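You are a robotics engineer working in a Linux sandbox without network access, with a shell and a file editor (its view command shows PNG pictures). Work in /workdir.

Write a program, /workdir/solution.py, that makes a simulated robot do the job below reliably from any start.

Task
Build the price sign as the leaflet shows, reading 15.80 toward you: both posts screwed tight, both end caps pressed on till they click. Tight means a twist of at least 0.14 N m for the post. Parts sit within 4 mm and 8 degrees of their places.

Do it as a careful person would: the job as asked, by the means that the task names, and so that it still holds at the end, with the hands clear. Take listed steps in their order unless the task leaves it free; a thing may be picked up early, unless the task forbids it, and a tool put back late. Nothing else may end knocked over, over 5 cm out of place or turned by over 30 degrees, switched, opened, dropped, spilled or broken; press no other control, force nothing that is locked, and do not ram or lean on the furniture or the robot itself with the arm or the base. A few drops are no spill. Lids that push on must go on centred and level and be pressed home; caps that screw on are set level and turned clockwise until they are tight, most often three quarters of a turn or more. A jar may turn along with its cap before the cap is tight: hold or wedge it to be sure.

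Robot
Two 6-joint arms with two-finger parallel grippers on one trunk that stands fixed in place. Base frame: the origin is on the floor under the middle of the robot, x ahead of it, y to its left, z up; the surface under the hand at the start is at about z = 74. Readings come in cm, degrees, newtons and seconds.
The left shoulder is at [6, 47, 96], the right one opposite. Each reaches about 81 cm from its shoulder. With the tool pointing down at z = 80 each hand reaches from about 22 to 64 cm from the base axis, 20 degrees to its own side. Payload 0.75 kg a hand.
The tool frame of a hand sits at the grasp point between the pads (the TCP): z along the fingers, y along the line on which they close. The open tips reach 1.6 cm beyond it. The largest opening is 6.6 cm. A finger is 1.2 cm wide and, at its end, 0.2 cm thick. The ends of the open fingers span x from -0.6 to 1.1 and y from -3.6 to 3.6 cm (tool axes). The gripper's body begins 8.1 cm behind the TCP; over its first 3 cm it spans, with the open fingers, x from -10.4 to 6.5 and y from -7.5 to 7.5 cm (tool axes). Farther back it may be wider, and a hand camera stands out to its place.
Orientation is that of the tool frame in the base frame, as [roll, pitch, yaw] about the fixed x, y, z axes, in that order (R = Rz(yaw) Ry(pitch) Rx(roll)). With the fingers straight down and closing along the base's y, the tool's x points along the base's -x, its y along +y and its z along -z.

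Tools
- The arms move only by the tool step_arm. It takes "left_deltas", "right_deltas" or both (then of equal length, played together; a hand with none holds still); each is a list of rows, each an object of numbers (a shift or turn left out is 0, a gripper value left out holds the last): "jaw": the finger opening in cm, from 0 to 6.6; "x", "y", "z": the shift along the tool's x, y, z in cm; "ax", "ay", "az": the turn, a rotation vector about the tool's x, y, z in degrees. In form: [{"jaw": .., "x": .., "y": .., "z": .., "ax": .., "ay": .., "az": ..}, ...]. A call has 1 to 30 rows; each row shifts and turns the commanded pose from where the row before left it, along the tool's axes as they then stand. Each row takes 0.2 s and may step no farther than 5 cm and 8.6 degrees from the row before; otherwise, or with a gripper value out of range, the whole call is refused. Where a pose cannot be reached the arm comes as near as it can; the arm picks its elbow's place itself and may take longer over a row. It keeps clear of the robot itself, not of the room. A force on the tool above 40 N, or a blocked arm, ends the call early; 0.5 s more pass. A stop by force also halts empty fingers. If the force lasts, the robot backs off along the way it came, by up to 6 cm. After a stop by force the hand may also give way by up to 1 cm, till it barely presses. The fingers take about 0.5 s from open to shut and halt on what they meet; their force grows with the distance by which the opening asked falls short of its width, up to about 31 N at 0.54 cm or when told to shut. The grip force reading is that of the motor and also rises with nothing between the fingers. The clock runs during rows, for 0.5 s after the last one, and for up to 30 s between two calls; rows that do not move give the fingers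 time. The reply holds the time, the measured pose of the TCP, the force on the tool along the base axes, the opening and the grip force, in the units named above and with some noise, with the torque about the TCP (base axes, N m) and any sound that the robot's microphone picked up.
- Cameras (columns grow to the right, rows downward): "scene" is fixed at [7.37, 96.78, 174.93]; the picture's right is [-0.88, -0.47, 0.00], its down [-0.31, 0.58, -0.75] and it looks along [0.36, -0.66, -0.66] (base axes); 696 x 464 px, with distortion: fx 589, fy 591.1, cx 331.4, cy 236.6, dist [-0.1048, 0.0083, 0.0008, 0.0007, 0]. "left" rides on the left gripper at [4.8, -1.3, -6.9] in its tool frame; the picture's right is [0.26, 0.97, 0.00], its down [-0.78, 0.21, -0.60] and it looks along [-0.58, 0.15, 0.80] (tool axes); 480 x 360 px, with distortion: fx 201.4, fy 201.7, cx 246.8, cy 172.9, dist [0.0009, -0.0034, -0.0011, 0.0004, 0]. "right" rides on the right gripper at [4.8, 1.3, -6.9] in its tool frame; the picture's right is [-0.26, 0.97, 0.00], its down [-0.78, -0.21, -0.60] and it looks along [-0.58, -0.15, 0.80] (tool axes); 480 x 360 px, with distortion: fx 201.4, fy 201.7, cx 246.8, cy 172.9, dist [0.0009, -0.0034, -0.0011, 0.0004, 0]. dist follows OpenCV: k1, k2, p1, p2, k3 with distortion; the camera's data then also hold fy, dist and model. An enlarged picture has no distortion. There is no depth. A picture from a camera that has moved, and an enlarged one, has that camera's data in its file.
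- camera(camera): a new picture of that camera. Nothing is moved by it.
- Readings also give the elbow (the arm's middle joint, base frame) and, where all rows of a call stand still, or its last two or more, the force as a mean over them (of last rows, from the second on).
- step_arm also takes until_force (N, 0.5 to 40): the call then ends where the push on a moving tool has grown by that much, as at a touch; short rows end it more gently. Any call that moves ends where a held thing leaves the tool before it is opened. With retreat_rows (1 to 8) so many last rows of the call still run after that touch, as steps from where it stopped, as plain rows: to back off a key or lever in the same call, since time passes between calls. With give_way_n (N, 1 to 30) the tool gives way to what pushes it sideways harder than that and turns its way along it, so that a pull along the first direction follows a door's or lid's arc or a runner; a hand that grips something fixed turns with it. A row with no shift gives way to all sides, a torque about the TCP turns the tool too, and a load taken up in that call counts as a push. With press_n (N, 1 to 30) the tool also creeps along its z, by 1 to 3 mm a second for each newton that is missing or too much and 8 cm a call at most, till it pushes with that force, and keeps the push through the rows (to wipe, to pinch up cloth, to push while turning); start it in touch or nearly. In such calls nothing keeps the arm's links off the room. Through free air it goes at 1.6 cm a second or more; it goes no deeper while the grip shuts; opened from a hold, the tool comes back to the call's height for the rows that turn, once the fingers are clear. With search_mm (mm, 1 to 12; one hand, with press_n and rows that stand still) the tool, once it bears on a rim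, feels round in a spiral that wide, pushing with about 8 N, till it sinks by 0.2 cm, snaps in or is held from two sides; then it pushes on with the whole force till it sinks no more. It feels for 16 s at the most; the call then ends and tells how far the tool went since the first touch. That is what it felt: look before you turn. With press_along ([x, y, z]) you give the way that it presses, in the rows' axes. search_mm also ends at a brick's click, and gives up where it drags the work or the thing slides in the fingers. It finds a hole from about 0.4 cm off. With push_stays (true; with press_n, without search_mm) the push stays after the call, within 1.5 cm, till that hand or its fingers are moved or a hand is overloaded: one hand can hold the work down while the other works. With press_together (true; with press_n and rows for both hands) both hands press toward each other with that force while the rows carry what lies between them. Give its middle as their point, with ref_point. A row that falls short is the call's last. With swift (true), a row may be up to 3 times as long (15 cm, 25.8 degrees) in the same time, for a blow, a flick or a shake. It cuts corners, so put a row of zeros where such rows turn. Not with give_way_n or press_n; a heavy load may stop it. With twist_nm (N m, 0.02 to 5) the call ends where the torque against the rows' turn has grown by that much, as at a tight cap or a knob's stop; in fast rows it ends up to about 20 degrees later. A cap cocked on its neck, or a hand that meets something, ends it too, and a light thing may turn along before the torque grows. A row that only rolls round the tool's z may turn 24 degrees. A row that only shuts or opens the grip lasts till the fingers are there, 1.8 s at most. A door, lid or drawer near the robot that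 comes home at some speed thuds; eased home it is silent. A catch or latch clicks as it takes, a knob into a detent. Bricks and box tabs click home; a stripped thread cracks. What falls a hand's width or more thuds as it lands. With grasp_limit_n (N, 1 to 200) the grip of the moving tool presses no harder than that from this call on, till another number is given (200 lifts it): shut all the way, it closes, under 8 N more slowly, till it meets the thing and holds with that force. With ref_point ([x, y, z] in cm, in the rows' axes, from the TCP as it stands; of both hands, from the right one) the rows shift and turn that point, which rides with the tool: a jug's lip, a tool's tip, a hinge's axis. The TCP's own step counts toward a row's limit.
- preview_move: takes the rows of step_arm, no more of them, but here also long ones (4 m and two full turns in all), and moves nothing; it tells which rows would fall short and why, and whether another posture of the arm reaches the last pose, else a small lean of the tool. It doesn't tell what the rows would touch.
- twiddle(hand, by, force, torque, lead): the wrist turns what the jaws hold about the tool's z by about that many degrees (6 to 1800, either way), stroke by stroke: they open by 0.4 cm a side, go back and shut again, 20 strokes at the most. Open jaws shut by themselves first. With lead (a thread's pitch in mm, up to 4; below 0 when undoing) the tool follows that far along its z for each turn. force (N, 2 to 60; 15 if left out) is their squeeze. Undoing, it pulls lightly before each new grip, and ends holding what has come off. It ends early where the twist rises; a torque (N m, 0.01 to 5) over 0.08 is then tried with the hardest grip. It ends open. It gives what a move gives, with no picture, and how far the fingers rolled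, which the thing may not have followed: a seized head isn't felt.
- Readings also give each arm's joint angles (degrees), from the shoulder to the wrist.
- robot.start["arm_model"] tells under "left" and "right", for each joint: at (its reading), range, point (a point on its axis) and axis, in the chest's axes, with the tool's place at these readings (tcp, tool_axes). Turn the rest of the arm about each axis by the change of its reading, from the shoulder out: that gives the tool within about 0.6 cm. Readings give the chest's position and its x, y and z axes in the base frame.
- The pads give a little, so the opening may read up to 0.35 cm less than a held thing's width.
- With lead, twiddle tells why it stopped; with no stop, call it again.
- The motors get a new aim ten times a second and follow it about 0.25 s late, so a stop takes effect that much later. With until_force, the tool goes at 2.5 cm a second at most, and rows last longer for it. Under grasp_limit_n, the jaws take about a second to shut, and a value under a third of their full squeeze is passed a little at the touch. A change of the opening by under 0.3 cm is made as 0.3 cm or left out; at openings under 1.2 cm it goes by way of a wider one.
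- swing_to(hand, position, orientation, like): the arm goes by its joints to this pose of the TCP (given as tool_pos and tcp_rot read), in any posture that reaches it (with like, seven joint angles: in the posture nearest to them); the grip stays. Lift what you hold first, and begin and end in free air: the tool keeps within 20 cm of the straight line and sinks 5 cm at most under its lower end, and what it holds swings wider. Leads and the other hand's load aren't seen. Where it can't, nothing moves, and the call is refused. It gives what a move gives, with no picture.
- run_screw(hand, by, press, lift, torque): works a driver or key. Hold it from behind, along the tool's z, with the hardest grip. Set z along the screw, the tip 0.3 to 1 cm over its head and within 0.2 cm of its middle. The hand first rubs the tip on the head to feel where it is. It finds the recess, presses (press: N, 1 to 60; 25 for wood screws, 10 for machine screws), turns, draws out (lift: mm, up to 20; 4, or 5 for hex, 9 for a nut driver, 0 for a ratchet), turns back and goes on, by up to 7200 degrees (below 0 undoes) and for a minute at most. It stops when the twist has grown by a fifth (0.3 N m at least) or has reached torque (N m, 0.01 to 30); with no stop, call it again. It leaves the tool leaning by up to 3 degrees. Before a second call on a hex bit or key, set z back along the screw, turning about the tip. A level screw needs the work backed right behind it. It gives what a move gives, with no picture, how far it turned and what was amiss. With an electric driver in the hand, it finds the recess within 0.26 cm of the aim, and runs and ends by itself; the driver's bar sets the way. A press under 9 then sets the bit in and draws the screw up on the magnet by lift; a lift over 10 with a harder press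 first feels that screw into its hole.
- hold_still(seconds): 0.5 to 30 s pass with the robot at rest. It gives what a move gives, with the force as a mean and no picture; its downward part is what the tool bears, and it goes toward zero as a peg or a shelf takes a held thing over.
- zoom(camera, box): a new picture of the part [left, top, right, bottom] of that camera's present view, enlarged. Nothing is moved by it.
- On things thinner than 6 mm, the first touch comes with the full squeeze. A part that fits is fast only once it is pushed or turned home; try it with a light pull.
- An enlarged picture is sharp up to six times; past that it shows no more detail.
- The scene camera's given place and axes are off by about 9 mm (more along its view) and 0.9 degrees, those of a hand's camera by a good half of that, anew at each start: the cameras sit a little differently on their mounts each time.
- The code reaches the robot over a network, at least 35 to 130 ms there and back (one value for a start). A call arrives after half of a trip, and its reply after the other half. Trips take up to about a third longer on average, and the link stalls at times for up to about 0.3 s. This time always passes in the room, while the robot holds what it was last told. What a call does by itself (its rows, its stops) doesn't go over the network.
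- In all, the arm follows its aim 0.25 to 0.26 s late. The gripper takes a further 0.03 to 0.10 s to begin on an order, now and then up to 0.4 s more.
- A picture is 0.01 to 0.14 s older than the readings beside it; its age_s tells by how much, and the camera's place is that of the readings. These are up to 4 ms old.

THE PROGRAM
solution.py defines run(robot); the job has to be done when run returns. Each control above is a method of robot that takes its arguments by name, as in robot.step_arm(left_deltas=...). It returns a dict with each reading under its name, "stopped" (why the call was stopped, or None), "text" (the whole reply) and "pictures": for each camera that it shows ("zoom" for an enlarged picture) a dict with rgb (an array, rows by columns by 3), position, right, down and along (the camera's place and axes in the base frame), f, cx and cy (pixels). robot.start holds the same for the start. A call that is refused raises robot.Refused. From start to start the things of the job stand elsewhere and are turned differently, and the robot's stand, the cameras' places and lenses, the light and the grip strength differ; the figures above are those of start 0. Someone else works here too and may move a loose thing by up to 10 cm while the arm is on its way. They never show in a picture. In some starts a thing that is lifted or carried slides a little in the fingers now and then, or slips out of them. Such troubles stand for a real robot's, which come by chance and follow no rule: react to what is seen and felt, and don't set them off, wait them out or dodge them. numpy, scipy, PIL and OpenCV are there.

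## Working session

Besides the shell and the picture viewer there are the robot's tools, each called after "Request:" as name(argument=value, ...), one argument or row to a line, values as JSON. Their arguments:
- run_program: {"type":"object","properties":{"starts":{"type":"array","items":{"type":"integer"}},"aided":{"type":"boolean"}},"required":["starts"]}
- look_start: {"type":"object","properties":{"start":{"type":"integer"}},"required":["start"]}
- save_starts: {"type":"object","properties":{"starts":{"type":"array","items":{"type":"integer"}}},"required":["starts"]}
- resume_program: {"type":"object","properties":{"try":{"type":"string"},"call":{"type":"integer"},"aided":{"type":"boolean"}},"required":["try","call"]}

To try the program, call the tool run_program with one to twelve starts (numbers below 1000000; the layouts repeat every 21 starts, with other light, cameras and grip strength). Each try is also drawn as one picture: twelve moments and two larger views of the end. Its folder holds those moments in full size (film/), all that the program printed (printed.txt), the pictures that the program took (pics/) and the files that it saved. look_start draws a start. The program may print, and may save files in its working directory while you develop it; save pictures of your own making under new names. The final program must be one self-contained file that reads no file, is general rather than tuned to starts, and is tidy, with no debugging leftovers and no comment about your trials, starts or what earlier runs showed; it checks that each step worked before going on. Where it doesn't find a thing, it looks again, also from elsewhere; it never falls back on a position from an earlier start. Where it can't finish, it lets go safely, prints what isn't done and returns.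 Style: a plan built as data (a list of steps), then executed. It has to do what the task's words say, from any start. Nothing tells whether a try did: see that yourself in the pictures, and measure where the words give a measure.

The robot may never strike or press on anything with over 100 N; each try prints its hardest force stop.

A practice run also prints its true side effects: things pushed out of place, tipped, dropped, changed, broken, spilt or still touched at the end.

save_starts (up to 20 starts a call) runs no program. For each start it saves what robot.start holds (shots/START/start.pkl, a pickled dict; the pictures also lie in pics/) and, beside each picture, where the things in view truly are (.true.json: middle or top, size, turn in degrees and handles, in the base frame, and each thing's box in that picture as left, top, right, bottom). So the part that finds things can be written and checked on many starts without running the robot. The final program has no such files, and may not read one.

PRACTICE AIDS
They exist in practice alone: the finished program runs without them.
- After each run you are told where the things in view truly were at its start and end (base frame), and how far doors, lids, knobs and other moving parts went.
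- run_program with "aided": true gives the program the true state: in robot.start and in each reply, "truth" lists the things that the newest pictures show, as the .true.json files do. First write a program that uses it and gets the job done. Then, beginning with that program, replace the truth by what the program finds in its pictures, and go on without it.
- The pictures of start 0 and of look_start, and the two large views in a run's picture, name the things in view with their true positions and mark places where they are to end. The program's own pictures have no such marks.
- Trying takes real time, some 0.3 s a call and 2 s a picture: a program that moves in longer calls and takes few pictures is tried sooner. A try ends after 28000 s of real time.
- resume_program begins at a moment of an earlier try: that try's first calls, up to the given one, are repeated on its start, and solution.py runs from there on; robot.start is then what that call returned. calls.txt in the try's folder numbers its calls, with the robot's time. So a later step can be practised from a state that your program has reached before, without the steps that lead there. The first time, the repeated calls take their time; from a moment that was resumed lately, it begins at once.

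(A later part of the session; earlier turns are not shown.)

```bash
cd /workdir; cat src/j_skills.py
```

```text
from i_find import *
import contextlib
# ---------------------------------------------------------------- handling the parts

Place = namedtuple('Place', 'parent T depth rest', defaults=[0.0])
PECKS = 0.17 * np.array([(0, 0), (0, 0), (-1, 0), (1, 0), (0, 0), (0, -1), (0, 1), (-1.7, 0), (1.7, 0)])
IN_HAND, NUDGED = slack((0.1, 0.01, 0.1), (0.2, 1.5, 0.2)), slack(0.05, 0.2) * ON_TABLE


class Lost(Trouble):
    """A part is not where it was believed to be."""

    def __init__(self, part):
        super().__init__(f'the {part.name} is not where it was')
        self.part = part


class Handler(Surveyor):
    """Picks parts up, puts them down and seats them."""

    def calibrate(self, arm):
        """Shows an arm's camera its own fingers, and known things from several sides."""
        self.park(self.other(arm))
        landmarks = sorted((body for body in (self.base, self.rack, self.frame, self.rail, self.stand) if body in self.things),
                           key=lambda body: np.linalg.norm(body.middle - arm.chain.shoulder))[:3]
        taken = []
        for body, distance in zip(itertools.cycle(landmarks), (34, 28, 24, 22, 22, 22)):
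            q, lean, _ = self.vantages(arm, body.middle, distance)
            if not len(q):
                continue
            novelty = np.linalg.norm((q[:, None] - taken) * (1, 1, 1, 0.7, 0.7, 0.5), axis=2).min(1) if taken else -np.abs(q[:, 5])
            taken.append(q[np.argmax(novelty - lean)])
            self.go(arm, taken[-1], OPEN)
            if len(taken) == 1:
                for jaw in (4.0, OPEN):
                    arm.grip(jaw)
                    fit(self.belief, self.picture(arm.camera, apply(arm.tool.world, TIP), 2 + jaw / 4, False), arm.tips, [])
            self.look(arm.camera)
            arm.margin = max(arm.margin - 1, 2)
        arm.margin = 0.0

    def confirm(self, view, part, spread, axes=None):
        """Finds a part in a view, allowing for ever larger shifts; returns how well it then agrees.

        A part that the view would hardly show is taken to agree.
        """
        before, best, kept = self.belief.save(), -1.0, None
        for k, needed in ((1, 0.0), (4, 0.55), (12, 0.68)):
            self.belief.restore(before)
            self.belief.loosen(part, k * spread, axes)
            marks = [mark for body, mark in self.take_in(view).items() if body is part or part is self.base and body.rides_on(part)]
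            mark = np.mean(marks) if marks else float(kept is None)
            if kept is None or mark > max(best + 0.1, needed):
                best, kept = mark, self.belief.save()
            if best > 0.8:
                break
        self.belief.restore(kept)
        return best

    def check_lying(self, arm, part, point=None, radius=0.0):
        view = self.picture(arm.camera, point, radius)
        spread = slack(0.1, 1.0) * ON_TABLE if part.parent is None else slack(0.02, 0.4)
        if self.confirm(view, part, spread, pose(part.middle)) < 0.45:
            raise Lost(part)
        if point is None and part in (self.base, self.frame, self.rail, *self.posts):
            self.check_ends(view, part)

    def check_ends(self, view, part):
        """Looks for a part's ends, since its sides still fit when it has been pushed along its length.

        A part that has been found anew where its ends were missed is trusted.
        """
        def ends_in(view):
            edges = Edges(view, part, self.things, 3.0, 3000)
            log('      ends', part.name, view.camera.name, (edges.crosswise & edges.outer).sum(), edges.agreement(edges.crosswise))
            return edges.agreement(edges.crosswise)

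        marks = [ends_in(view)]
        if (marks[0] or 0) < 0.6:
            view = self.picture(self.scene, part.middle, 0.55 * part.shape.span + 3)
            self.take_in(view)
            marks.append(ends_in(view))
        if max((mark for mark in marks if mark is not None), default=1) < 0.35 and np.linalg.norm(part.middle - part.doubted) > 1:
            part.doubted = part.middle
            raise Lost(part)

    def check_held(self, arm, point=None, radius=0.0, least=0.35):
        part = arm.held
        if arm.jaw < arm.grip_width - 0.3:
            raise Lost(part)
        if self.confirm(self.picture(arm.camera, point, radius), part, IN_HAND, arm.tool.world) < least:
            raise Trouble(f'the {part.name} has shifted in the fingers')

    def reach(self, part, move):
        """Brings the open fingers round a part."""
        arm = move.arm

        def tool(back):
            return part.world @ move.tool @ pose(back * move.away)

        self.park(self.other(arm))
        self.go(arm, arm.solve(tool(BACK_OFF)), move.opening)
        self.check_lying(arm, part)
        arm.glide(tool(1.8))
        self.check_lying(arm, part, tool(0)[:3, 3], 5)
        arm.glide(tool(0))
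        arm.settle(tool(0), 0.12, 0.12)

    def pick(self, part, move):
        """Takes a part and lifts it."""
        arm = move.arm
        if arm.held is part:
            return
        self.reach(part, move)
        skew = apart(move.tool, move.square)[1]
        wedged = skew > 1 and part.parent is not None
        arm.grip(0, grasp_limit_n=8 if wedged else 200)
        log('   jaw', arm.jaw, move.width, 'lean', angle(arm.tool.world[:3, 2], -Z), 'skew', skew, 'q', arm.q.round(), 'at', move.tool[:3, 3])
        if not -0.45 < arm.jaw - move.width < 0.25 + skew / 20:
            self.withdraw(arm, move.opening)
            raise Lost(part)
        arm.held, arm.grip_width, arm.troubles = part, min(arm.jaw, move.width), 0
        self.belief.attach(part, arm.tool)
        part.T = part.T @ move.tool @ inv(move.square)
        self.belief.loosen(part, slack((0.03 + skew / 100, 0.3, 0.03 + skew / 100), (4, 0.5 + skew / 10, 4)), arm.tool.world)
        self.belief.constrain(part, arm.tool, arm.tool.world @ inv(move.square), arm.tool.world,
                              slack((np.inf, 0.03, np.inf), (0.5, np.inf, 0.5)))
        if wedged:
            self.ease_out(arm)
        else:
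            arm.glide(pose(RISE * Z) @ arm.tool.world)
        self.check_held(arm)

    @staticmethod
    def ease_out(arm):
        """Draws a part that is pinched askew out of its slot.

        A firm grip would jam it in the slot, and a light one would lose it as it swings free. So the grip
        is light until the part is nearly out, while the hand follows the lean that the slot allows it.
        """
        start, lean = arm.tool.world, arm.held.world[:3, 2] * (1, 1, 0)
        for goal, step in ((1.15, 0.25), (RISE, 0.8)):
            for _ in range(25):
                rise = arm.tool.at[2] - start[2, 3]
                if rise > goal:
                    break
                with contextlib.suppress(Trouble):
                    arm.nudge(pose((rise + step) * Z + 2 * np.clip(rise + step - 0.7, 0, 1.5) * lean) @ start)
                log('      ease', arm.tool.at - start[:3, 3], arm.jaw, arm.force)
            arm.grip(0, grasp_limit_n=200)
        if arm.tool.at[2] - start[2, 3] < 2.5:
            raise Trouble(f'the {arm.held.name} sticks in its slot')

    def withdraw(self, arm, opening):
        """Opens the fingers and draws them back, or straight up where that leaves more room."""
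        arm.grip(min(opening, OPEN))
        ways = [way for way in (arm.tool.world @ pose(-BACK_OFF * Z), pose(BACK_OFF * Z) @ arm.tool.world)
                if joint_room(arm.line(way)).min() > -4]
        if ways:
            arm.glide(max(ways, key=lambda way: min(self.clearance(arm, arm.line(way), arm.jaw, hand=arm.outline).min(), 0)))

    def let_go(self, arm, T, parent, spread):
        """Leaves the held part, which is to come to rest at T, and looks at it."""
        part, arm.held = arm.held, None
        self.belief.attach(part, parent)
        self.belief.loosen(part, slack(0.3, 3))
        self.belief.constrain(part, parent, T, pose(part.middle), spread)
        self.withdraw(arm, arm.grip_width + GAP + 0.2)
        self.check_lying(arm, part)

    def bring_over(self, arm, goal, height):
        """Takes the held part to so high over its goal, which is a function; returns the tool's pose by height."""
        def above(h):
            return pose(h * Z) @ goal() @ inv(arm.held.T)

        if joint_room(arm.solve(np.array([above(RISE), above(0)]))).min() < -3:
            raise Trouble(f'the {arm.held.name} cannot be brought there as it is held')
        self.go(arm, arm.solve(above(RISE + 0.5)))
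        self.check_held(arm)
        arm.glide(above(height))
        return above

    def recover(self, trouble):
        """After trouble: sees what the hands still hold, and gets them clear of what they may touch.

        A part that keeps giving trouble is set down to be taken anew, but not the card, which would fall flat.
        """
        if isinstance(trouble, Lost):
            self.lose(trouble.part)
        for arm in self.arms:
            arm.anchor()
            if arm.held is not None:
                arm.grip(0, grasp_limit_n=200)
                if arm.jaw < arm.grip_width - 0.3:
                    self.lose(arm.held)
            if self.clearance(arm, arm.q, arm.jaw, self.load_of(arm))[0] < 1:
                if arm.held is None:
                    self.withdraw(arm, arm.jaw + 1)
                elif joint_room(arm.line(pose(RISE * Z) @ arm.tool.world)).min() > -4:
                    arm.glide(pose(RISE * Z) @ arm.tool.world)
            arm.troubles += 1
            if arm.held not in (None, self.card) and arm.troubles > 2:
                self.set_down(arm)

    def put(self, arm, spot):
        """Sets the held part down on the table."""
        above = self.bring_over(arm, lambda: spot, 1.0)
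        self.check_held(arm)
        arm.glide(above(0.3))
        arm.settle(above(0.3), 0.2, 0.3)
        arm.glide(above(-0.3))
        spot = pose((arm.held.middle - apply(spot, arm.held.shape.middle)) * (1, 1, 0)) @ spot
        self.let_go(arm, spot, None, slack((0.3, 0.3, 0.005), (0.05, 0.05, 5)))

    def set_down(self, arm):
        """Lowers what a hand holds onto a free spot until it touches, and leaves it there to be found anew."""
        part, start = arm.held, grasps_now(self, arm.held)
        spots, passing, _ = free_spots(self, part, [], 300)
        for spot in spots[np.argsort(passing + np.linalg.norm(spots[:, :3, 3] - part.at, axis=1) / 20)]:
            move = best_move(self, part.kind, start, grasps_at(self, part, spot))
            T = spot @ move.spin @ inv(part.T)
            if move.cost < 8 and joint_room(arm.solve(np.array([T, pose(7 * Z) @ T]))).min() > 0:
                self.go(arm, arm.solve(pose(7 * Z) @ T))
                arm.sink(T, 6)
                self.lose(part)
                return self.withdraw(arm, OPEN)
        raise Trouble(f'there is no room to set the {part.name} down')

    def stand_clear(self):
        """Empties the hands and takes them away from the table."""
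        for arm in self.arms:
            if arm.held is not None:
                self.set_down(arm)
        for arm in self.arms:
            self.park(arm)

    def watch(self, arm, place):
        """Has the other hand's camera look from the side at where the held part meets its place."""
        helper, part, goal = self.other(arm), arm.held, place.parent.world @ place.T
        along = goal[:3, 0] * np.sign(goal[:3, 0] @ (helper.chain.shoulder - goal[:3, 3]))
        point = goal[:3, 3] + place.depth * Z + max(part.shape.high[0] - 2.5, 0) * along
        q, _, sights = self.vantages(helper, point, 19)
        if not len(q):
            return
        costs = 50 * np.abs(sights @ along) - angle(sights, -Z).clip(0, 70) + self.random.uniform(0, 15, len(q))
        costs[self.clearance(helper, q, OPEN) < 2.5] = np.inf
        if np.isfinite(costs.min()):
            self.go(helper, q[costs.argmin()], OPEN)
            self.belief.loosen(arm.tool, slack(0.12, 0.3))
            self.belief.loosen(place.parent, slack(0.04, 0.1) * ON_TABLE)
            self.look(helper.camera)
            self.confirm(self.picture(helper.camera, point, 6), part, IN_HAND, arm.tool.world)
            log('   watched from', sights[costs.argmin()], 'tool play', twist(arm.tool.T) * [1, 1, 1, 57, 57, 57])
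            self.park(helper)

    def lower(self, arm, place, spin):
        """Guides the held part into its place; where it catches, it is lifted, looked at anew and tried a little aside."""
        part = arm.held

        def goal():
            return place.parent.world @ place.T @ spin

        above = self.bring_over(arm, goal, place.depth + 1.0)
        mouth, span = goal()[:3, 3] + place.depth * Z, part.shape.span
        for k, peck in enumerate(PECKS):
            aside = pose(place.parent.world[:3, :2] @ peck)
            if not peck.any():
                self.confirm(self.picture(arm.camera), self.base, NUDGED)
                if k:
                    self.watch(arm, place)
                self.look(self.scene, mouth, 5 + span / 2)
                self.check_held(arm, mouth, 4 + span / 4)
                arm.settle(above(place.depth + 0.7), 0.1, 0.25, 2)
            self.check_held(arm, mouth, 4 + span / 4)
            arm.settle(aside @ above(place.depth + 0.3), 0.06, 0.2, 4)
            arm.sink(aside @ above(place.rest - 0.1), 6)
            self.check_held(arm, least=0)
            height = part.at[2] - goal()[2, 3]
            log('   at', twist(inv(place.parent.world @ place.T) @ part.world @ inv(spin)) * [1, 1, 1, 57, 57, 57], arm.force)
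            if height < max(0.7 * place.rest + 0.3 * place.depth, place.depth - 0.9):
                return
            arm.glide(pose((place.depth + 0.9 - height) * Z) @ arm.tool.world)
        raise Trouble(f'the {part.name} does not go into its place')


# ---------------------------------------------------------------- drawing the base within reach

WORK = pose((36, 3.5, TABLE)) @ turn(Z, -90)
FRICTION_RADIUS, STUD_OPENING = 10.0, 1.9


def towed(T, stud, shift):
    """The poses through which the base slides when one of its studs is drawn along a straight line."""
    poses, count = [T], int(np.linalg.norm(shift) / 0.7) + 1
    for _ in range(count):
        along, across = (shift @ poses[-1][:3, :2]) / count
        across /= 1 + (STUD_X / FRICTION_RADIUS) ** 2
        half = turn(Z, np.degrees(stud[0] * across / FRICTION_RADIUS ** 2) / 2)
        poses.append(poses[-1] @ half @ pose((along, across, 0)) @ half)
    return poses


def stud_grips(point, way):
    """Tool poses that pinch a stud at a point so that a pad, and not friction, draws it that way; and their costs."""
    off, flip, slope, tilt = np.array(list(itertools.product((0, -12, 12, -24, 24), (0, 180), (0, -12, 12, -24, 24),
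                                                             range(-50, 60, 10))), float).T
    R = turn(Z, np.degrees(np.arctan2(way[1], way[0])) + off + flip - 90) @ turn(X, slope) @ turn(Y, tilt) @ DOWN
    lift = 0.15 + 1.0 * np.abs(R[:, 2, 1]) + 0.55 * np.abs(R[:, 2, 0])
    tips = point + lift[:, None] * Z + 0.5 * R[:, :3, 2] * (1, 1, 0)
    return pose(tips) @ R @ pose(-TIP), (off / 16) ** 2 + (slope / 13) ** 2 + (tilt / 35) ** 2


def next_pull(cell, base, failed):
    """The pull on a stud that takes the base nearest to where the work is done: arm, stud, tool pose and shift."""
    table, goal = cell.table, apply(WORK, STUDS)
    room = np.minimum(table.from_outlines(cell.outlines(base)), table.from_edge)
    least = min(1.5, table.at(room, apply(base.world, BASE.skin)).min())

    def miss(T):
        return np.linalg.norm(apply(T, STUDS) - goal) + 0.25 * max(apart(T, WORK)[1] - 25, 0)

    options = []
    for (stud, target), swerve, share in itertools.product(zip(STUDS, goal), (0, -20, 20, -45, 45), (1, 0.75, 0.5, 0.3, 0.15)):
        shift = apply(turn(Z, swerve), target - apply(base.world, stud))
        shift *= share * min(1, 14 / np.linalg.norm(shift))
        poses = towed(base.world, stud, shift)
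        if miss(poses[-1]) < miss(base.world) - 0.3 and min(table.at(room, apply(T, BASE.skin)).min() for T in poses) >= least:
            options.append((miss(poses[-1]), stud, shift))
    best = (np.inf, None)
    for left, stud, shift in sorted(options, key=lambda option: option[0]):
        tools, costs = stud_grips(apply(base.world, stud), shift)
        path = np.array([pose(s * shift) @ tools for s in np.linspace(0, 1, 6)] + [tools @ pose(-BACK_OFF * Z)])
        for arm in cell.arms if left < best[0] else ():
            q = arm.solve(path)
            room_left = joint_room(q).min(0)
            outward = unit(shift) @ unit((tools[0, :3, 3] - arm.chain.shoulder) * (1, 1, 0))
            effort = 5 * max(outward + 0.3, 0) + 5 * failed.count((arm, stud[0]))
            total = np.where(room_left > 0, left + effort + 1.5 * costs + 6 / (room_left.clip(0) + 1.5) + 6 * (45 / q[0, :, 2]) ** 2, np.inf)
            for k in np.argsort(total)[:25]:
                if total[k] < best[0] and cell.clearance(arm, q[:, k], STUD_OPENING, skip=[base, *cell.other(arm).bodies]).min() > 0.6:
                    best = (total[k], (arm, stud, tools[k], shift))
    if best[1] is None:
        raise Trouble('no way is found to draw the base nearer')
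    return best[1]
```

```bash
cd /workdir; cat src/k_job.py; cat dev/drive.py; cat solution.py
```

```text
from j_skills import *
# ---------------------------------------------------------------- the job

PRICE, PITCH = '15.80', 0.125
Step = namedtuple('Step', 'title action arguments', defaults=[()])


class Builder(Handler):
    """The steps of the job."""

    def lane(self):
        """The part of the table over which the base has yet to slide, and where the sign is built."""
        return [np.vstack([apply(T, BASE.skin) for T in (self.base.world, WORK)])]

    def in_lane(self, part):
        P = apply(part.world, part.shape.skin)
        return self.holder(part) or part.parent is None and self.table.at(self.table.from_outlines(self.lane()), P).min() < berth(P)

    def stage(self, part, end, clear):
        """Moves a part over the table until one move takes it to one of the grasps end; returns that move."""
        for _ in range(6):
            start = grasps_now(self, part)
            if start is None:
                self.pick(part, tight_move(self, part))
                continue
            direct, in_way = best_move(self, part.kind, start, end), clear and self.in_lane(part)
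            if direct.cost < 8 and not in_way:
                return direct
            cost, spot, move = best_stop(self, part, start, end, self.lane() if clear else [])
            if direct.cost <= cost and np.isfinite(direct.cost) and not in_way:
                return direct
            if move is None:
                break
            self.pick(part, move)
            self.put(move.arm, spot @ move.spin)
        raise Trouble(f'no way is found to bring the {part.name} to its place')

    def make_ready(self, part, T, urgency):
        """Clears a part out of the base's lane, to where it can be taken to the pose T on the base.

        A part that is hemmed in waits for a later, more urgent round, as there may be more room by then.
        """
        if part.ready or urgency + bool(self.in_lane(part)) < 2 and grasps_now(self, part) is None:
            return
        self.stage(part, fitting_grasps(self, part, WORK @ T, crowded=False), True)
        part.ready = True

    def pull(self, arm, stud, tool, shift):
        """Pinches a stud and draws it along, the command leading by as much as the arm gives."""
        base = self.base
        tool = inv(base.world) @ tool
        self.park(self.other(arm))
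        self.go(arm, arm.solve(base.world @ tool @ pose(-BACK_OFF * Z)), STUD_OPENING)
        self.check_lying(arm, base)
        arm.glide(base.world @ tool @ pose(-1.8 * Z))
        self.check_lying(arm, base, apply(base.world, stud), 6)
        arm.glide(base.world @ tool)
        arm.settle(base.world @ tool, 0.15, 0.1)
        arm.grip(0)
        start, gripped, count = base.world, arm.tool.world, int(np.linalg.norm(shift) / 3.5) + 1
        out = (gripped[:3, 3] - arm.chain.shoulder) * (1, 1, 0)
        radial, sideways = unit(shift) @ unit(out), np.cross(Z, out) / 32
        lead = (unit(shift) @ sideways) * sideways + radial * (1.1 * unit(out) + 0.5 * Z) + 0.1 * Z
        moved = np.zeros(3)
        try:
            for goal in np.arange(1, count + 1)[:, None] / count * shift:
                if 0.45 < arm.jaw < 1.3:
                    arm.glide(pose(goal + lead) @ gripped, 0.4)
                    moved = arm.tool.at - gripped[:3, 3]
                    lead = np.clip(lead + 0.7 * (goal - moved), (-5, -5, -0.8), (5, 5, 0.6))
                    log('   drag', moved - goal, lead, arm.force, arm.jaw)
        except Trouble:
            moved = arm.tool.at - gripped[:3, 3]
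        base.T = towed(start, stud, moved * (1, 1, 0))[-1]
        self.belief.loosen(base, slack(0.3, 2.0) * ON_TABLE)
        arm.anchor()
        self.withdraw(arm, STUD_OPENING)
        predicted = base.world  # dev
        self.confirm(self.picture(self.scene, base.middle, 20), base, slack(0.3, 2.0) * ON_TABLE)
        self.check_lying(arm, base)
        log('  pull', arm.side, stud[0], shift, 'pred err', twist(inv(predicted) @ base.world) * [1, 1, 1, 57, 57, 57], base.at, heading(base.world))

    def draw_base(self):
        failed = []
        for pulls in range(14):
            distance, turned = apart(self.base.world, WORK)
            if distance < 2 + pulls / 6 and turned < 3 + pulls / 3:
                return
            before, (arm, stud, tool, shift) = self.base.world, next_pull(self, self.base, failed)
            self.pull(arm, stud, tool, shift)
            failed = failed + [(arm, stud[0])] if apart(before, self.base.world)[0] < 0.5 else []
        raise Trouble('the base could not be drawn within reach')

    def seat(self, part, place):
        """Fetches a part and lowers it into its place; returns the arm and the pose that the part has there."""
        move = self.stage(part, fitting_grasps(self, part, place.parent.world @ place.T), False)
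        self.pick(part, move)
        part.seats[place.parent] = place.T
        self.lower(move.arm, place, move.spin)
        return move.arm, place.T @ move.spin

    @staticmethod
    def sits(part, place):
        return (part.parent is place.parent and np.linalg.norm(part.T[:3, 3] - place.T[:3, 3]) < 0.3 + place.rest
                and angle(part.T[:3, 2], Z) < 5)

    def insert(self, part, place):
        if not self.sits(part, place):
            arm, T = self.seat(part, place)
            self.let_go(arm, place.parent.world @ T, place.parent, slack((0.1, 0.05, 0.03 + place.rest), (1, 0.2, 0.3)))
            log('   sits', twist(inv(T) @ part.T) * [1, 1, 1, 57, 57, 57])
        if not self.sits(part, place):
            raise Trouble(f'the {part.name} does not sit in its place')

    def stroke(self, arm, post, squeeze, count, resisted):
        """Grips a post on its stud and turns it by up to count times 30 degrees; returns whether it resisted."""
        arm.grip(0, grasp_limit_n=squeeze)
        rise, twists = post.T[2, 3] - BASE_TOP, [0.0, 0.0]
        while len(twists) < count + 2 and arm.jaw > 2 and not (rise < 0.12 and min(twists[-2:]) > resisted):
            reply = arm.step([{'az': 15, 'z': PITCH / 24}] * 2)
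            twists.append(reply[arm.side + '_torque'][2])
            rise -= PITCH / 12
        log('   stroke h %.2f' % (post.T[2, 3] - BASE_TOP), arm.jaw, twists[2:], arm.q[5].round(), arm.force)
        arm.grip(3.6, grasp_limit_n=200)
        post.T = pose((BASE_TOP + max(rise, 0) - post.T[2, 3]) * Z) @ post.T
        return min(twists[-2:]) > resisted

    def wind_back(self, arm, post):
        """Centres the open fingers on a post with the wrist wound back; returns how high the post stands."""
        arm.anchor()
        q = arm.solve(pose(post.at + 7.6 * Z) @ turn(Z, np.arange(0, 360, 5.0)) @ DOWN)
        q = q[np.abs(q[:, 5] - 155 * arm.chain.sign).argmin()]
        arm.follow([q])
        view = self.picture(arm.camera)
        self.confirm(view, self.base, 2 * NUDGED)
        if self.confirm(view, post, slack((0, 0, 0.1))) < 0.35:
            raise Lost(post)
        arm.settle(pose(post.at + 7.6 * Z, arm.frames(q)[2][:3, :3]), 0.1, 0.2)
        return post.T[2, 3] - BASE_TOP

    def set_on_stud(self, post, place):
        """Leaves an open hand round the top of a post that stands on its stud; returns the arm."""
        if self.sits(post, place):
            grasps = fitting_grasps(self, post, post.world)
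            move = best_move(self, post.kind, grasps, grasps)
            self.reach(post, move)
            return move.arm
        arm, T = self.seat(post, place)
        seat, arm.held = place.parent.world @ T, None
        self.belief.attach(post, place.parent)
        self.belief.loosen(post, slack(0.3, 3))
        self.belief.constrain(post, place.parent, seat, seat, slack((0.02, 0.02, np.inf), (0.3, 0.3, np.inf)))
        arm.grip(3.6)
        return arm

    def screw(self, post, place):
        """Turns a post on its stud until it is down and the fingers slip on it in a firm grip."""
        arm, snug = self.set_on_stud(post, place), False
        for _ in range(12):
            height = self.wind_back(arm, post)
            if snug and height < 0.15 and self.stroke(arm, post, 22, 3, 0.2):
                arm.anchor()
                return self.withdraw(arm, 3.6)
            snug = snug and height < 0.15 or self.stroke(arm, post, 15, 10, 0.16) or height < 0.06
        raise Trouble(f'the {post.name} does not come tight')

    def press_on(self, cap, place):
        """Sets a cap on its pin and presses on it with the shut fingertips until it clicks."""
        self.insert(cap, place)

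        def over(height, rolls=0.0):
            return pose(cap.at + (CAP.high[2] + height) * Z) @ turn(Z, rolls) @ DOWN @ pose(-TIP)

        options = []
        for arm in self.arms:
            rolls = np.arange(0, 360, 15.0)
            q = arm.solve(over(BACK_OFF, rolls))
            good = (joint_room(q) > 3) & (joint_room(arm.solve(over(0, rolls))) > 3)
            options += zip(np.linalg.norm((q[good] - arm.q) * SWAY, axis=1) - q[good, 2], itertools.repeat(arm), rolls[good])
        if not options:
            raise Trouble(f'the {cap.name} is out of reach')
        _, arm, roll = min(options, key=lambda option: option[0])
        self.park(self.other(arm))
        self.go(arm, arm.solve(over(BACK_OFF, roll)), 3.0)
        arm.glide(over(1.5, roll))
        self.check_lying(arm, cap, cap.middle, 5)
        arm.grip(0)
        arm.settle(over(0.6, roll), 0.08, 0.2)
        arm.sink(over(-0.8, roll), 32)
        arm.glide(over(BACK_OFF, roll))
        if sum(arm.clicks for arm in self.arms) <= self.caps.index(cap):
            raise Trouble(f'the {cap.name} did not click')

    def review(self, jobs):
        """Makes sure that every part is still in its place, from close by where the scene camera leaves a doubt."""
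        self.stand_clear()
        marks = self.look(self.scene, self.frame.middle, 22)
        for part, place in jobs:
            mark = marks.get(part, 1)
            if mark < 0.3 and (camera := self.visit(part.middle, 26, lambda sights: angle(sights, self.base.world[:3, 1]))):
                mark = self.confirm(self.picture(camera), part, slack(0.02, 0.1))
            if mark < 0.3 or not self.sits(part, place):
                raise Trouble(f'the {part.name} is not seen in its place')
        self.stand_clear()

    def plan(self):
        base, frame = self.base, self.frame
        posts = [(part, Place(base, pose(stud), 1.1, 0.5)) for part, stud in zip(self.posts, STUDS)]
        framing = frame, Place(base, pose((BASE_TOP + POST_TOP) * Z), 1.6)
        tiles = [(self.tiles[sign], Place(frame, pose((x, 0, BEAM_TOP)), 1.4)) for sign, x in zip(PRICE, SLOT_X)]
        railing = self.rail, Place(frame, pose(UPRIGHT_TOP * Z), 2.6)
        caps = [(part, Place(frame, pose((s * PIN_X, 0, UPRIGHT_TOP + RAIL_TOP)), 1.2, 0.27)) for part, s in zip(self.caps, (-1, 1))]
        offer = self.card, Place(frame, pose((UPRIGHT_TOP + RAIL_TOP) * Z), 1.4)
        loose = [(part, place.T if place.parent is base else framing[1].T @ place.T) for part, place in [*caps, *posts, framing, railing]]
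        readying = [[Step(f'lay the {part.name} ready', self.make_ready, (part, T, urgency)) for part, T in loose] for urgency in range(3)]
        return [Step('find the large things', self.sight_table),
                *(Step(f'calibrate the {arm.side} arm', self.calibrate, (arm,)) for arm in self.arms),
                Step('find all parts', self.take_stock),
                Step('read the tiles', self.read_tiles),
                *readying[0],
                *readying[1],
                Step('draw the base within reach', self.draw_base),
                *readying[2],
                *(Step(f'screw the {job[0].name} tight', self.screw, job) for job in posts),
                *(Step(f'seat the {job[0].name}', self.insert, job) for job in [framing, *tiles, railing]),
                *(Step(f'press the {job[0].name} on', self.press_on, job) for job in caps),
                Step('seat the card', self.insert, offer),
                Step('check the finished sign', self.review, ([*posts, framing, *tiles, railing, *caps, offer],))]

    def attempt(self, step, tries=7, search=True):
        """Carries out a step, anew after any trouble and a search for what is missing; returns whether it worked."""
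        last = None
        for _ in range(tries):
            try:
                if last is not None:
                    self.recover(last)
                if last is not None and search:
                    self.survey()
                step.action(*step.arguments)
                return True
            except (Trouble, self.robot.Refused) as trouble:
                print(f'Trying to {step.title}: {trouble}')
                log('!! TROUBLE', step.title, ':', str(trouble)[:200])
                last = trouble
        return False


def run(robot):
    builder = Builder(robot)
    plan = builder.plan()
    done = list(itertools.takewhile(builder.attempt, plan))
    if len(done) == len(plan):
        print('The sign is built.')
    else:
        print('Not done:', '; '.join(dict.fromkeys(step.title for step in plan[len(done):])))
        builder.attempt(Step('let go and stand clear', builder.stand_clear), 4, search=False)
from dbg import *
from k_job import *
import glob, traceback, builtins
from layouts import layout
NAMES={'frame':'sign frame','rail':'top rail','post':'post','cap':'end cap','base':'sign base','card':'offer card'}
def compare(c,robot):
    """belief against the truth seen so far"""
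    out=[]
    for t in c.things:
        key=NAMES.get(t.name.split()[-1]) if t.name!='card stand' else None
        L=[u for u in robot.truth if u['name']==key]
        if L:
            u=min(L,key=lambda u:np.linalg.norm(u['centre'][:2]-t.middle[:2]))
            out.append('%s(%.0f,%.0f h%.0f up%.1f) d%.1f y%.0f'%(t.name,*t.middle[:2],heading(t.world) if t.shape is not POST else np.degrees(np.arctan2(t.world[1,2],t.world[0,2])),t.world[2,2],np.linalg.norm(u['centre'][:2]-t.middle[:2]),u['yaw']))
    log('   cmp','; '.join(out),'MISSING' if c.missing else '',[m.name for m in c.missing] or '')
def drive(robot,state=None,until=99,trace=False,hook=None):
    robot=Spy(robot); instrument(Cell); t0=time.time()
    if trace: trace_moves()
    if state: c=load_state(glob.glob('/workdir/runs/%s*/%s.pkl'%state)[0],robot)
    else: c=Builder(robot); c.k=0
    try:
        for step in c.plan()[c.k:until]:
            log('##',c.k,step.title,'call',robot.n,'cpu %.0f'%time.process_time(),'wall %.0f'%(time.time()-t0))
            if not c.attempt(step): log('!! GAVE UP'); print('GAVE UP',step.title); break
            c.k+=1; save_state(c,f's{c.k}')
            if c.k in(1,4) and robot.start.get('truth'):
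                robot.camera(camera='scene'); compare(c,robot)
            if hook: hook(c)
        c.attempt(Step('let go and stand clear', c.stand_clear), 4, search=False)
        robot.camera(camera='scene')
        for t in robot.truth: log(t['name'],t['centre'],t['yaw'],t['tilt'],t['foot_top_z'])
    except Exception: log('!! CRASH',traceback.format_exc()[-900:]); print('CRASH'); save_state(c,'exit')
    log('## end','call',robot.n,'cpu %.0f'%time.process_time(),'wall %.0f'%(time.time()-t0))
    return c
import sys; sys.path.insert(0,'/workdir/dev')
from drive import *
def run(robot):
    drive(robot)
```

```bash
cd /workdir; cat src/h_grasps.py; sed -n 1,140p src/f_arm.py
```

```text
from g_cell import *
import functools
from scipy.spatial import ConvexHull
# ---------------------------------------------------------------- ways to hold and move the parts

BACK_OFF, RISE, GAP = 4.0, 3.6, 1.6
Grasps = namedtuple('Grasps', 'tools openings costs')
Move = namedtuple('Move', 'cost arm tool opening square width spin away', defaults=[np.eye(4), -Z])


class Kind:
    """A kind of part: its shape, the ways to hold it and the ways it can rest on the table.

    Each hold is (closing axis, width, points to pinch, how far the tips reach past them, cost); the tool may
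    come at the point from any direction across the closing axis. Grasps that a symmetry of the part turns
    into each other form a family. A part that is hard to reach may be taken askew by one of the skews, about
    its x axis: it then turns as the fingers close.
    """

    def __init__(self, shape, holds, centre, symmetry=1, ups=(Z,), skews=()):
        self.shape, self.skews = shape, skews
        self.spins = turn(Z, np.arange(symmetry) * 360 / symmetry)
        rows = []
        for closing, width, points, depth, cost in holds:
            spheres = hand_spheres(width + GAP)
            for point, sign, swing in itertools.product(points, (-1, 1), np.arange(0, 360, 7.5)):
                along = apply(turn(closing, swing), -X if closing[2] else -Z)
                T = pose(point + depth * along, np.c_[np.cross(sign * closing, along), sign * closing, along]) @ pose(-TIP)
                if (shape.distance(apply(T, spheres[:, :3])) - spheres[:, 3]).min() > 0:
                    rows.append((T, point, width, cost, np.cross(closing, point - centre)))
        self.plain, self.points, widths, costs, levers = map(np.array, zip(*rows))
        self.family = np.repeat(np.arange(len(rows)), symmetry)
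        self.widths, self.costs, self.tools = widths[self.family], costs[self.family], self.skewed(0)
        self.levers = (self.spins[:, :3, :3] @ levers[:, None, :, None]).reshape(-1, 3)
        self.rests = []
        for up in ups:
            R = aligning(up, Z)
            points = apply(R, np.vstack(shape.hulls))
            self.rests.append(pose(np.r_[-apply(R, shape.middle)[:2], -points[:, 2].min()]) @ R)

    def skewed(self, degrees):
        return (self.spins @ (about(self.points, turn(X, degrees)) @ self.plain)[:, None]).reshape(-1, 4, 4)

    def by_family(self, costs):
        return costs.reshape(*costs.shape[:-1], -1, len(self.spins)).min(-1)


def along_x(xs, z):
    return [np.array([x, 0, z]) for x in xs]


KINDS = {
    'post': Kind(POST, [(Y, 2.5, [z * Z for z in (1.6, 3.0, 4.2, 5.4, 6.8)], 0.65, 0), (Y, 2.5, [2.4 * Z, 5.8 * Z], 0.25, 2)],
                 4.1 * Z, 24, (Z, X), (15, 30, 42)),
    'cap': Kind(CAP, [(Y, 2.2, [1.1 * Z], 0.55, 0)], 1.1 * Z, 24, (Z, X, -Z)),
    'tile': Kind(TILE, [(Y, 1.0, along_x((-0.7, 0, 0.7), 5.0), 0.8, 0), (X, 3.6, [z * Z for z in (1.5, 3.1, 4.7)], 0.1, 1)],
                 3.1 * Z, 1, (Z, Y, -Y, X, -X, -Z), (6,)),
    'frame': Kind(FRAME, [(Y, 2.8, along_x((-4.5, -2.5, -0.6, 1.5, 3.5), 1.2), 0.55, 0)], (-0.6, 0, 2.4), 1, (Z, Y, -Y), (8,)),
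    'rail': Kind(RAIL, [(Y, 2.8, along_x((0, 2, 4, 6), 0.9), 0.4, 0)], 0.9 * Z, 2, (Z, Y), (8, 16)),
    'card': Kind(CARD, [(Y, 0.5, along_x((-2.5, 0, 2.5), 6.0), 1.0, 0)], 3.75 * Z, 1, (Z,), (4, 8, 12, 16, 19, 22, 25)),
}
FROM_ABOVE = (KINDS['post'].tools[:, 2, 2] < -0.999) & (KINDS['post'].tools[:, 2, 3] > 7)


class Part(Node):
    """A thing that gets carried."""

    def __init__(self, name, kind):
        super().__init__(name, shape=kind.shape)
        self.kind, self.seats, self.ready = kind, {}, False


@functools.lru_cache
def hand_extremes(jaw):
    spheres = hand_spheres(jaw)
    return spheres[ConvexHull(spheres[:, :3]).vertices]


def berth(P):
    """How far a part with these points has to stay from where the hands work on the sign."""
    return 2.5 + 0.4 * (P[..., 2].max(-1) - TABLE)


def stations(T):
    """The tool's poses at a grasp, backed off from it, and lifted from it."""
    return np.stack([T, T @ pose(-BACK_OFF * Z), pose(RISE * Z) @ T])


def reach_costs(cell, kind, T, tools):
    """By arm and grasp: what it costs to hold a part at T; infinite where that is out of reach."""
    tools = T @ tools
    lean, wrists = angle(tools[:, :3, 2], -Z), tools[:, :3, 3] - HAND * tools[:, :3, 2]
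    fair = lean < 80
    for width in np.unique(kind.widths):
        chosen, spheres = np.flatnonzero(fair & (kind.widths == width)), hand_extremes(width + GAP)
        fair[chosen] = (tools[chosen, 2, :3] @ spheres[:, :3].T - spheres[:, 3]).min(1) + tools[chosen, 2, 3] > TABLE
    room, bend = np.full((2, 2, len(tools)), -1.0)
    for a, arm in enumerate(cell.arms):
        near = fair & (np.linalg.norm(wrists - arm.chain.shoulder, axis=1) < 61)
        q = arm.solve(stations(tools[near]))
        room[a, near], bend[a, near] = joint_room(q).min(0), q[0, :, 2]
    comfort = 3 / (room.clip(0) + 1.5) + (42 / bend) ** 2 + (36 / bend) ** 8 + (lean / 40) ** 2 + (kind.levers @ T[2, :3] / 3) ** 2
    return np.where(room > 0, comfort + kind.costs, np.inf)


def grasps_at(cell, part, T, among=True, crowded=True, skew=0):
    """The grasps of a part at T, with the nearness of other things in their costs if it is crowded there."""
    kind, slant = part.kind, np.radians(abs(skew))
    tools, openings = kind.skewed(skew), kind.widths / np.cos(slant) + 1.3 * np.tan(slant) + GAP
    costs = np.where(among, reach_costs(cell, kind, T, tools), np.inf)
    for (a, arm), opening, k in itertools.product(enumerate(cell.arms), np.unique(openings), range(3)):
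        chosen = np.flatnonzero(np.isfinite(costs[a]) & (openings == opening))
        if len(chosen):
            skip = [part, *cell.other(arm).bodies] + ([] if crowded else cell.things)
            gaps = cell.clearance(arm, arm.solve(stations(T @ tools[chosen])[k]), opening, skip=skip, tips=4.0)
            costs[a, chosen] += np.where(gaps > 0, 0.25 / (gaps.clip(0) + 0.15), np.inf)
    return Grasps(tools, openings, costs)


def fitting_grasps(cell, part, T, crowded=True):
    """The grasps with which a part can be fitted at T, where a stretched arm is too coarse."""
    grasps = grasps_at(cell, part, T, FROM_ABOVE if part.shape is POST else True, crowded)
    for arm, costs in zip(cell.arms, grasps.costs):
        costs += np.nan_to_num((48 / arm.solve(T @ grasps.tools)[:, 2]) ** 4)
    return grasps


def grasps_now(cell, part):
    """The grasps of a part where it is, askew only if there is no good straight one; None if there is none."""
    kind, arm = part.kind, cell.holder(part)
    if arm is not None:
        costs = np.full((2, len(kind.tools)), np.inf)
        costs[cell.arms.index(arm), (((kind.tools - inv(part.T)) * (3, 3, 3, 1)) ** 2).sum((1, 2)).argmin()] = 0
        return Grasps(kind.tools, kind.widths + GAP, costs)
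    best, least = None, np.inf
    for skew in (0, *(s * size for size in kind.skews for s in (1, -1))):
        risk = skew and 2 + 3 * abs(skew) / max(kind.skews)
        if risk + 2 < least:
            grasps = grasps_at(cell, part, part.world, skew=skew)
            if grasps.costs.min() + risk < least:
                best, least = grasps, grasps.costs.min() + risk
    return best


def best_move(cell, kind, start, end):
    """The cheapest way to take a part by one of the grasps start and leave it by one of the grasps end."""
    total = kind.by_family(start.costs) + kind.by_family(end.costs)
    a, family = np.unravel_index(total.argmin(), total.shape)
    first, last = (np.where(kind.family == family, grasps.costs[a], np.inf).argmin() for grasps in (start, end))
    return Move(total.min(), cell.arms[a], start.tools[first], start.openings[first], kind.tools[first], kind.widths[first],
                kind.tools[last] @ inv(kind.tools[first]))


def tight_move(cell, part):
    """The roomiest way to take a hemmed-in part, sought round the usual grasps with the hand's exact outline."""
    kind, W, length, draw = part.kind, part.world, part.shape.length, cell.random
    room = cell.table.from_outlines(cell.outlines(part))
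    room_needed = min(0.5, cell.table.at(room, apply(W, part.shape.footing)).min())
    skew, twirl = max(kind.skews, default=0) * (part.parent is None), 8 * (len(kind.spins) > 2)
    # slide along the part, turn about its axis, swing, draw back, skew, open wider, come in steeper
    low, high = np.array([(-0.7, 0.7), (-twirl, twirl), (-4, 4), (0, 1), (-skew, skew), (0.5, GAP), (0, 1)]).T

    def moves(k, v):
        spin = turn(Z, v[:, 1]) @ kind.spins[k % len(kind.spins)] @ pose(v[:, :1] * length)
        plain, point, slant = kind.plain[kind.family[k]], kind.points[kind.family[k]], np.radians(np.abs(v[:, 4]))
        spare = (np.linalg.norm((plain @ np.r_[TIP, 1])[:, :3] - point, axis=1, keepdims=True) - 0.3).clip(0)
        square = spin @ plain @ about(TIP, turn(Y, v[:, 2])) @ pose(-spare * v[:, 3:4] * Z)
        askew = about((spin[:, :3, :3] @ point[..., None])[..., 0] + spin[:, :3, 3], turn(W[2, :3], v[:, 4]))
        tools, widths = askew @ square, kind.widths[k]
        along = (widths / 2 * np.tan(slant) + 0.4)[:, None] * length
        pads = [point + v[:, :1] * length + s * along + (widths[:, None] / 2 - 0.15) * plain[:, :3, 1] for s in (-1, 1)]
        turned = W @ askew
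        footing = part.shape.footing @ turned[:, :3, :3].transpose(0, 2, 1) + turned[:, None, :3, 3]
        fair = (np.max([part.shape.distance(P) for P in pads], 0) < 0) & (cell.table.at(room, footing).min(1) >= room_needed)
        away = 1.3 * unit((1 - v[:, 6:]) * -Z + v[:, 6:] * (W @ tools)[:, 2, :3])
        return fair, tools, np.minimum(widths / np.cos(slant) + np.tan(slant) + v[:, 5], OPEN), square, widths, away

    best = Move(0.0, *[None] * 5)
    for arm in 2 * cell.arms:
        k, v = draw.integers(len(kind.tools), size=40000), draw.uniform(low, high, (40000, len(low)))
        for spread in np.geomspace(0.3, 0.03, 8):
            fair, tools, openings, square, widths, away = moves(k, v)
            T = W @ tools
            lowest = (T @ np.r_[TIP, 1])[:, 2] - openings / 2 * np.abs(T[:, 2, 1])
            chosen = np.flatnonzero(fair & (lowest > TABLE - spread) & (joint_room(arm.solve(T)) > -1 - 6 * spread))[:500]
            if not len(chosen):
                break
            q = arm.solve(np.array([T[chosen] @ pose(back * away[chosen]) for back in (0, 0.6, 1.5, BACK_OFF)]
                                   + [pose(RISE * Z) @ T[chosen]]))
            gaps = [cell.clearance(arm, np.nan_to_num(station), openings[chosen], skip=cell.other(arm).bodies, tips=3.0, hand=arm.outline)
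                    for station in q[:4]]
            costs = (np.abs(v[chosen, 4]) / 400 - np.min(gaps, 0).clip(None, 1)
                     + 0.3 * np.maximum(-1 - joint_room(q).min(0), 0) + 0.1 * np.maximum(30 - q[0, :, 2], 0))
            i = chosen[costs.argmin()]
            if costs.min() < best.cost:
                best = Move(costs.min(), arm, tools[i], openings[i], square[i], widths[i], away=away[i])
            parents = draw.choice(chosen[np.argsort(costs)[:12]], 900)
            k, v = k[parents], np.clip(v[parents] + spread * (high - low) * draw.normal(size=(900, len(low))), low, high)
    if best.arm is None:
        raise Trouble(f'the {part.name} is out of reach')
    return best


def free_spots(cell, part, zone, count):
    """Poses in which a part could rest on the table; what each costs to pass through, and to stay in."""
    table, draw = cell.table, cell.random
    T = (pose(draw.uniform((24, -56, TABLE), (60, 56, TABLE), (30 * count, 3))) @ turn(Z, draw.uniform(0, 360, 30 * count))
         @ draw.choice(part.kind.rests + part.kind.rests[:1], 30 * count))
    P = part.shape.footing @ T[:, :3, :3].transpose(0, 2, 1) + T[:, None, :3, 3]
    room, edge, aside = (table.at(distances, P).min(1) for distances in
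                         (table.from_outlines(cell.outlines(part)), table.from_edge, table.from_outlines(zone)))
    good = np.flatnonzero((room > 2.5) & (edge > 3))[:count]
    staying = np.where(aside > berth(P) + 1.5, 4 * (1 - soft(aside, 3, 10)), np.inf)
    return T[good], 3 + 8 / room[good] + 4 / edge[good] + angle(T[good, 2, :3], Z) / 60, staying[good]


def best_stop(cell, part, start, end, zone):
    """The first stop on the cheapest way over spots on the table to one of the grasps end: cost, pose and move."""
    kind = part.kind
    spots, passing, staying = free_spots(cell, part, zone, 300)
    holds = np.array([kind.by_family(reach_costs(cell, kind, T, kind.tools)) for T in spots]).reshape(len(spots), -1)
    first, last, checked = kind.by_family(start.costs).ravel(), kind.by_family(end.costs).ravel(), {}
    for _ in spots:
        rest = passing + staying + (holds + last).min(1)
        for _ in range(3):
            rest = np.minimum(rest, passing + (holds + (holds + rest[:, None]).min(0)).min(1))
        total = rest + (holds + first).min(1)
        k = total.argmin()
        if np.isinf(total[k]):
            break
        if k in checked:
            move = best_move(cell, kind, start, checked[k])
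            return total[k], spots[k], move
        checked[k] = grasps_at(cell, part, spots[k])
        holds[k] = kind.by_family(checked[k].costs).ravel()
    return np.inf, None, None
from e_vision import *
# ---------------------------------------------------------------- moving an arm

PLAY = slack(0.08, 0.25)
COMPLIANCE = np.array([0.37, 0.21, 0.105, 2.3, 0.42, 6.0])  # of the joints, in degrees per N m


def camera_pose(picture):
    axes = np.c_[picture['right'], picture['down'], picture['along']]
    return pose(picture['position'], Rotation.from_matrix(axes).as_matrix())


class Arm:
    """One arm: its nodes in the belief, its readings and its motion."""

    def __init__(self, robot, belief, side):
        self.robot, self.belief, self.side, self.chain = robot, belief, side, Chain(side)
        self.mount = belief.add(Node('shoulder', pose(self.chain.shoulder)), slack(0.3, 0.25))
        self.linkage = belief.add(Linkage(self.chain, self.mount), [1.3] * 6 + [0, 0.06, 0.1, 0, 0.3, 0])
        self.tool = belief.add(Node('tool', shape=PALM, parent=self.linkage), PLAY)
        self.fingers = [Node('finger', shape=finger_shape(s, FINGER), parent=self.tool) for s in (-1, 1)]
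        self.tips = [Node('tip', shape=finger_shape(s, FINGER[-2:]), parent=self.tool) for s in (-1, 1)]
        self.limbs = [Node('limb', shape=LIMB), Node('limb', shape=LIMB), Node('pedestal', self.mount.T, PEDESTAL)]
        self.bodies = [self.tool, *self.fingers, *self.limbs]
        self.outline = exact_hand(self.chain.sign)
        self.held = self.measured = None
        self.clicks = self.troubles = self.grip_width = 0
        self.margin = 5.0  # how far the hand may be from where it is believed to be
        self.read(robot.start)
        self.aim = self.q
        mounting = inv(self.measured) @ camera_pose(robot.start['pictures'][side])
        self.camera = belief.add(Node(side, mounting, parent=self.tool), slack(0.5, 0.5))

    def read(self, reply):
        R = Rotation.from_euler('xyz', reply[self.side + '_tcp_rot'], degrees=True).as_matrix()
        T = pose(reply[self.side + '_tool_pos'], R)
        if self.measured is not None:
            distance, turned = apart(self.measured, T)
            kept = np.exp(-distance / 25 - turned / 60)
            self.tool.T = untwist(kept * twist(self.tool.T))
            self.belief.fade(self.tool, kept)
            self.belief.loosen(self.tool, PLAY * np.sqrt(1 - kept ** 2))
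        rounded, exact = np.delete(reply[self.side + '_joint angles'], 2), self.chain.solve(T)
        self.measured, self.q = T, exact if np.abs(exact - rounded).max() < 1 else rounded
        self.jaw, self.force = reply[self.side + '_gripper_width'], np.array(reply[self.side + '_ft_force'])
        self.linkage.read(self.q)
        for s, finger, tip in zip((-1, 1), self.fingers, self.tips):
            finger.T = tip.T = pose(s * self.jaw / 2 * Y)
        upper, fore = self.frames(self.q)[:2]
        self.limbs[0].T, self.limbs[1].T = upper @ aligning(Z, UPPER_ARM), fore

    def frames(self, q):
        """Where the upper arm, the forearm and the tool truly are at these readings."""
        upper, fore, _, tool = self.chain.frames(q + self.linkage.error_at(q))
        mount = self.mount.T @ pose(-self.chain.shoulder)
        return mount @ upper, mount @ fore, mount @ tool @ self.tool.T

    def solve(self, T):
        """The readings at which the tool truly has this pose."""
        q = self.chain.solve(pose(self.chain.shoulder) @ inv(self.mount.T) @ T @ inv(self.tool.T))
        return q - self.linkage.error_at(q)

    def lags(self, q):
        """By how much the command has to lead a joint against gravity and friction: going down, and going up."""
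        loads = self.chain.loads(q)
        sag = -(loads + (0, 3.5, 0, 0, 0, 0)) * (0, 0.11, 0.09, 0, 0.1, 0)
        friction = (0.14, 0.19, 0.2, 0.13, 0.18, 0.15) + np.abs(loads) * (0, 0.105, 0.055, 0, 0, 0)
        return np.array([sag - friction, sag + friction])

    def rows(self, aims):
        rows, A = [], self.chain.tool(self.aim)
        for B in self.chain.tool(np.array(aims)):
            distance, turned = apart(A, B)
            count = int(max(distance / 4.8, turned / 8.4)) + 1
            for C in between(A, B, np.arange(1, count + 1) / count):
                v = twist(inv(A) @ C)
                rows.append(dict(zip(('x', 'y', 'z', 'ax', 'ay', 'az'), map(float, np.r_[v[:3], np.degrees(v[3:])]))))
                A = C
        return rows

    def call(self, control, **arguments):
        reply = getattr(self.robot, control)(**arguments)
        self.read(reply)
        self.clicks += any(line.startswith('heard') and ('snap' in line or 'click' in line) for line in reply['text'].splitlines())
        return reply

    def step(self, rows, **options):
        return self.call('step_arm', **{self.side + '_deltas': rows}, **options)

    def send(self, aims, jaw=None):
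        rows = self.rows(aims)
        if jaw is not None:
            rows[0]['jaw'] = float(jaw)
        for i in range(0, len(rows), 30):
            some = rows[i:i + 30]
            forecast = self.robot.preview_move(**{self.side + '_deltas': some})['text'] if len(rows) > 8 else ''
            stopped = forecast if 'fall short' in forecast else self.step(some)['stopped']
            if stopped:
                self.anchor()
                raise Trouble(f'the {self.side} arm was stopped: {stopped}')
        self.aim = aims[-1]

    def anchor(self):
        """Gives the arm an absolute command where it stands, so that later rows start from a known pose."""
        self.aim = self.q + self.lags(self.q).mean(0)
        T = self.chain.tool(self.aim)
        self.call('swing_to', hand=self.side, position=T[:3, 3].tolist(), like=np.insert(self.aim, 2, 0).tolist(),
                  orientation=Rotation.from_matrix(T[:3, :3]).as_euler('xyz', degrees=True).tolist())

    def aims_for(self, path):
        aims, lag = [], self.aim - self.q
        for before, q in zip([self.q, *path], path):
            down, up = self.lags(q)
            lag = np.where(q - before > 0.01, up, np.where(q - before < -0.01, down, lag))
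            aims.append(q + lag)
        return aims

    def paced(self, waypoints, pace):
        """A path through joint waypoints in steps of at most pace cm, slower at both ends."""
        fine = np.vstack([np.linspace(a, b, 20, endpoint=False) for a, b in zip([self.q, *waypoints], waypoints)]
                         + [waypoints[-1]])
        T = self.chain.tool(fine)
        D = inv(T[:-1]) @ T[1:]
        turned = np.degrees(np.arccos(np.clip((np.trace(D, axis1=1, axis2=2) - 2) / 2, -1, 1)))
        cost = np.max([np.linalg.norm(D[:, :3, 3], axis=1) / pace, turned / 6.5, np.abs(np.diff(fine, axis=0)).max(1) / 8], 0)
        clock = np.r_[0, np.cumsum(cost + 1e-9)]
        count = int(clock[-1]) + 2
        speed = np.minimum(np.minimum(np.arange(1, count + 1), np.arange(count, 0, -1)), 2.0)
        ticks = np.cumsum(speed) / speed.sum() * clock[-1]
        return np.stack([np.interp(ticks, clock, column) for column in fine.T], 1)

    def follow(self, waypoints, pace=3.5, jaw=None):
        path = self.paced(waypoints, pace)
        aims = self.aims_for(path)
        self.send(aims + aims[-1:], jaw)
        return path

    def line(self, T, start=None):
        """Joint waypoints along a straight line of the tool."""
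        start = self.tool.world if start is None else start
```

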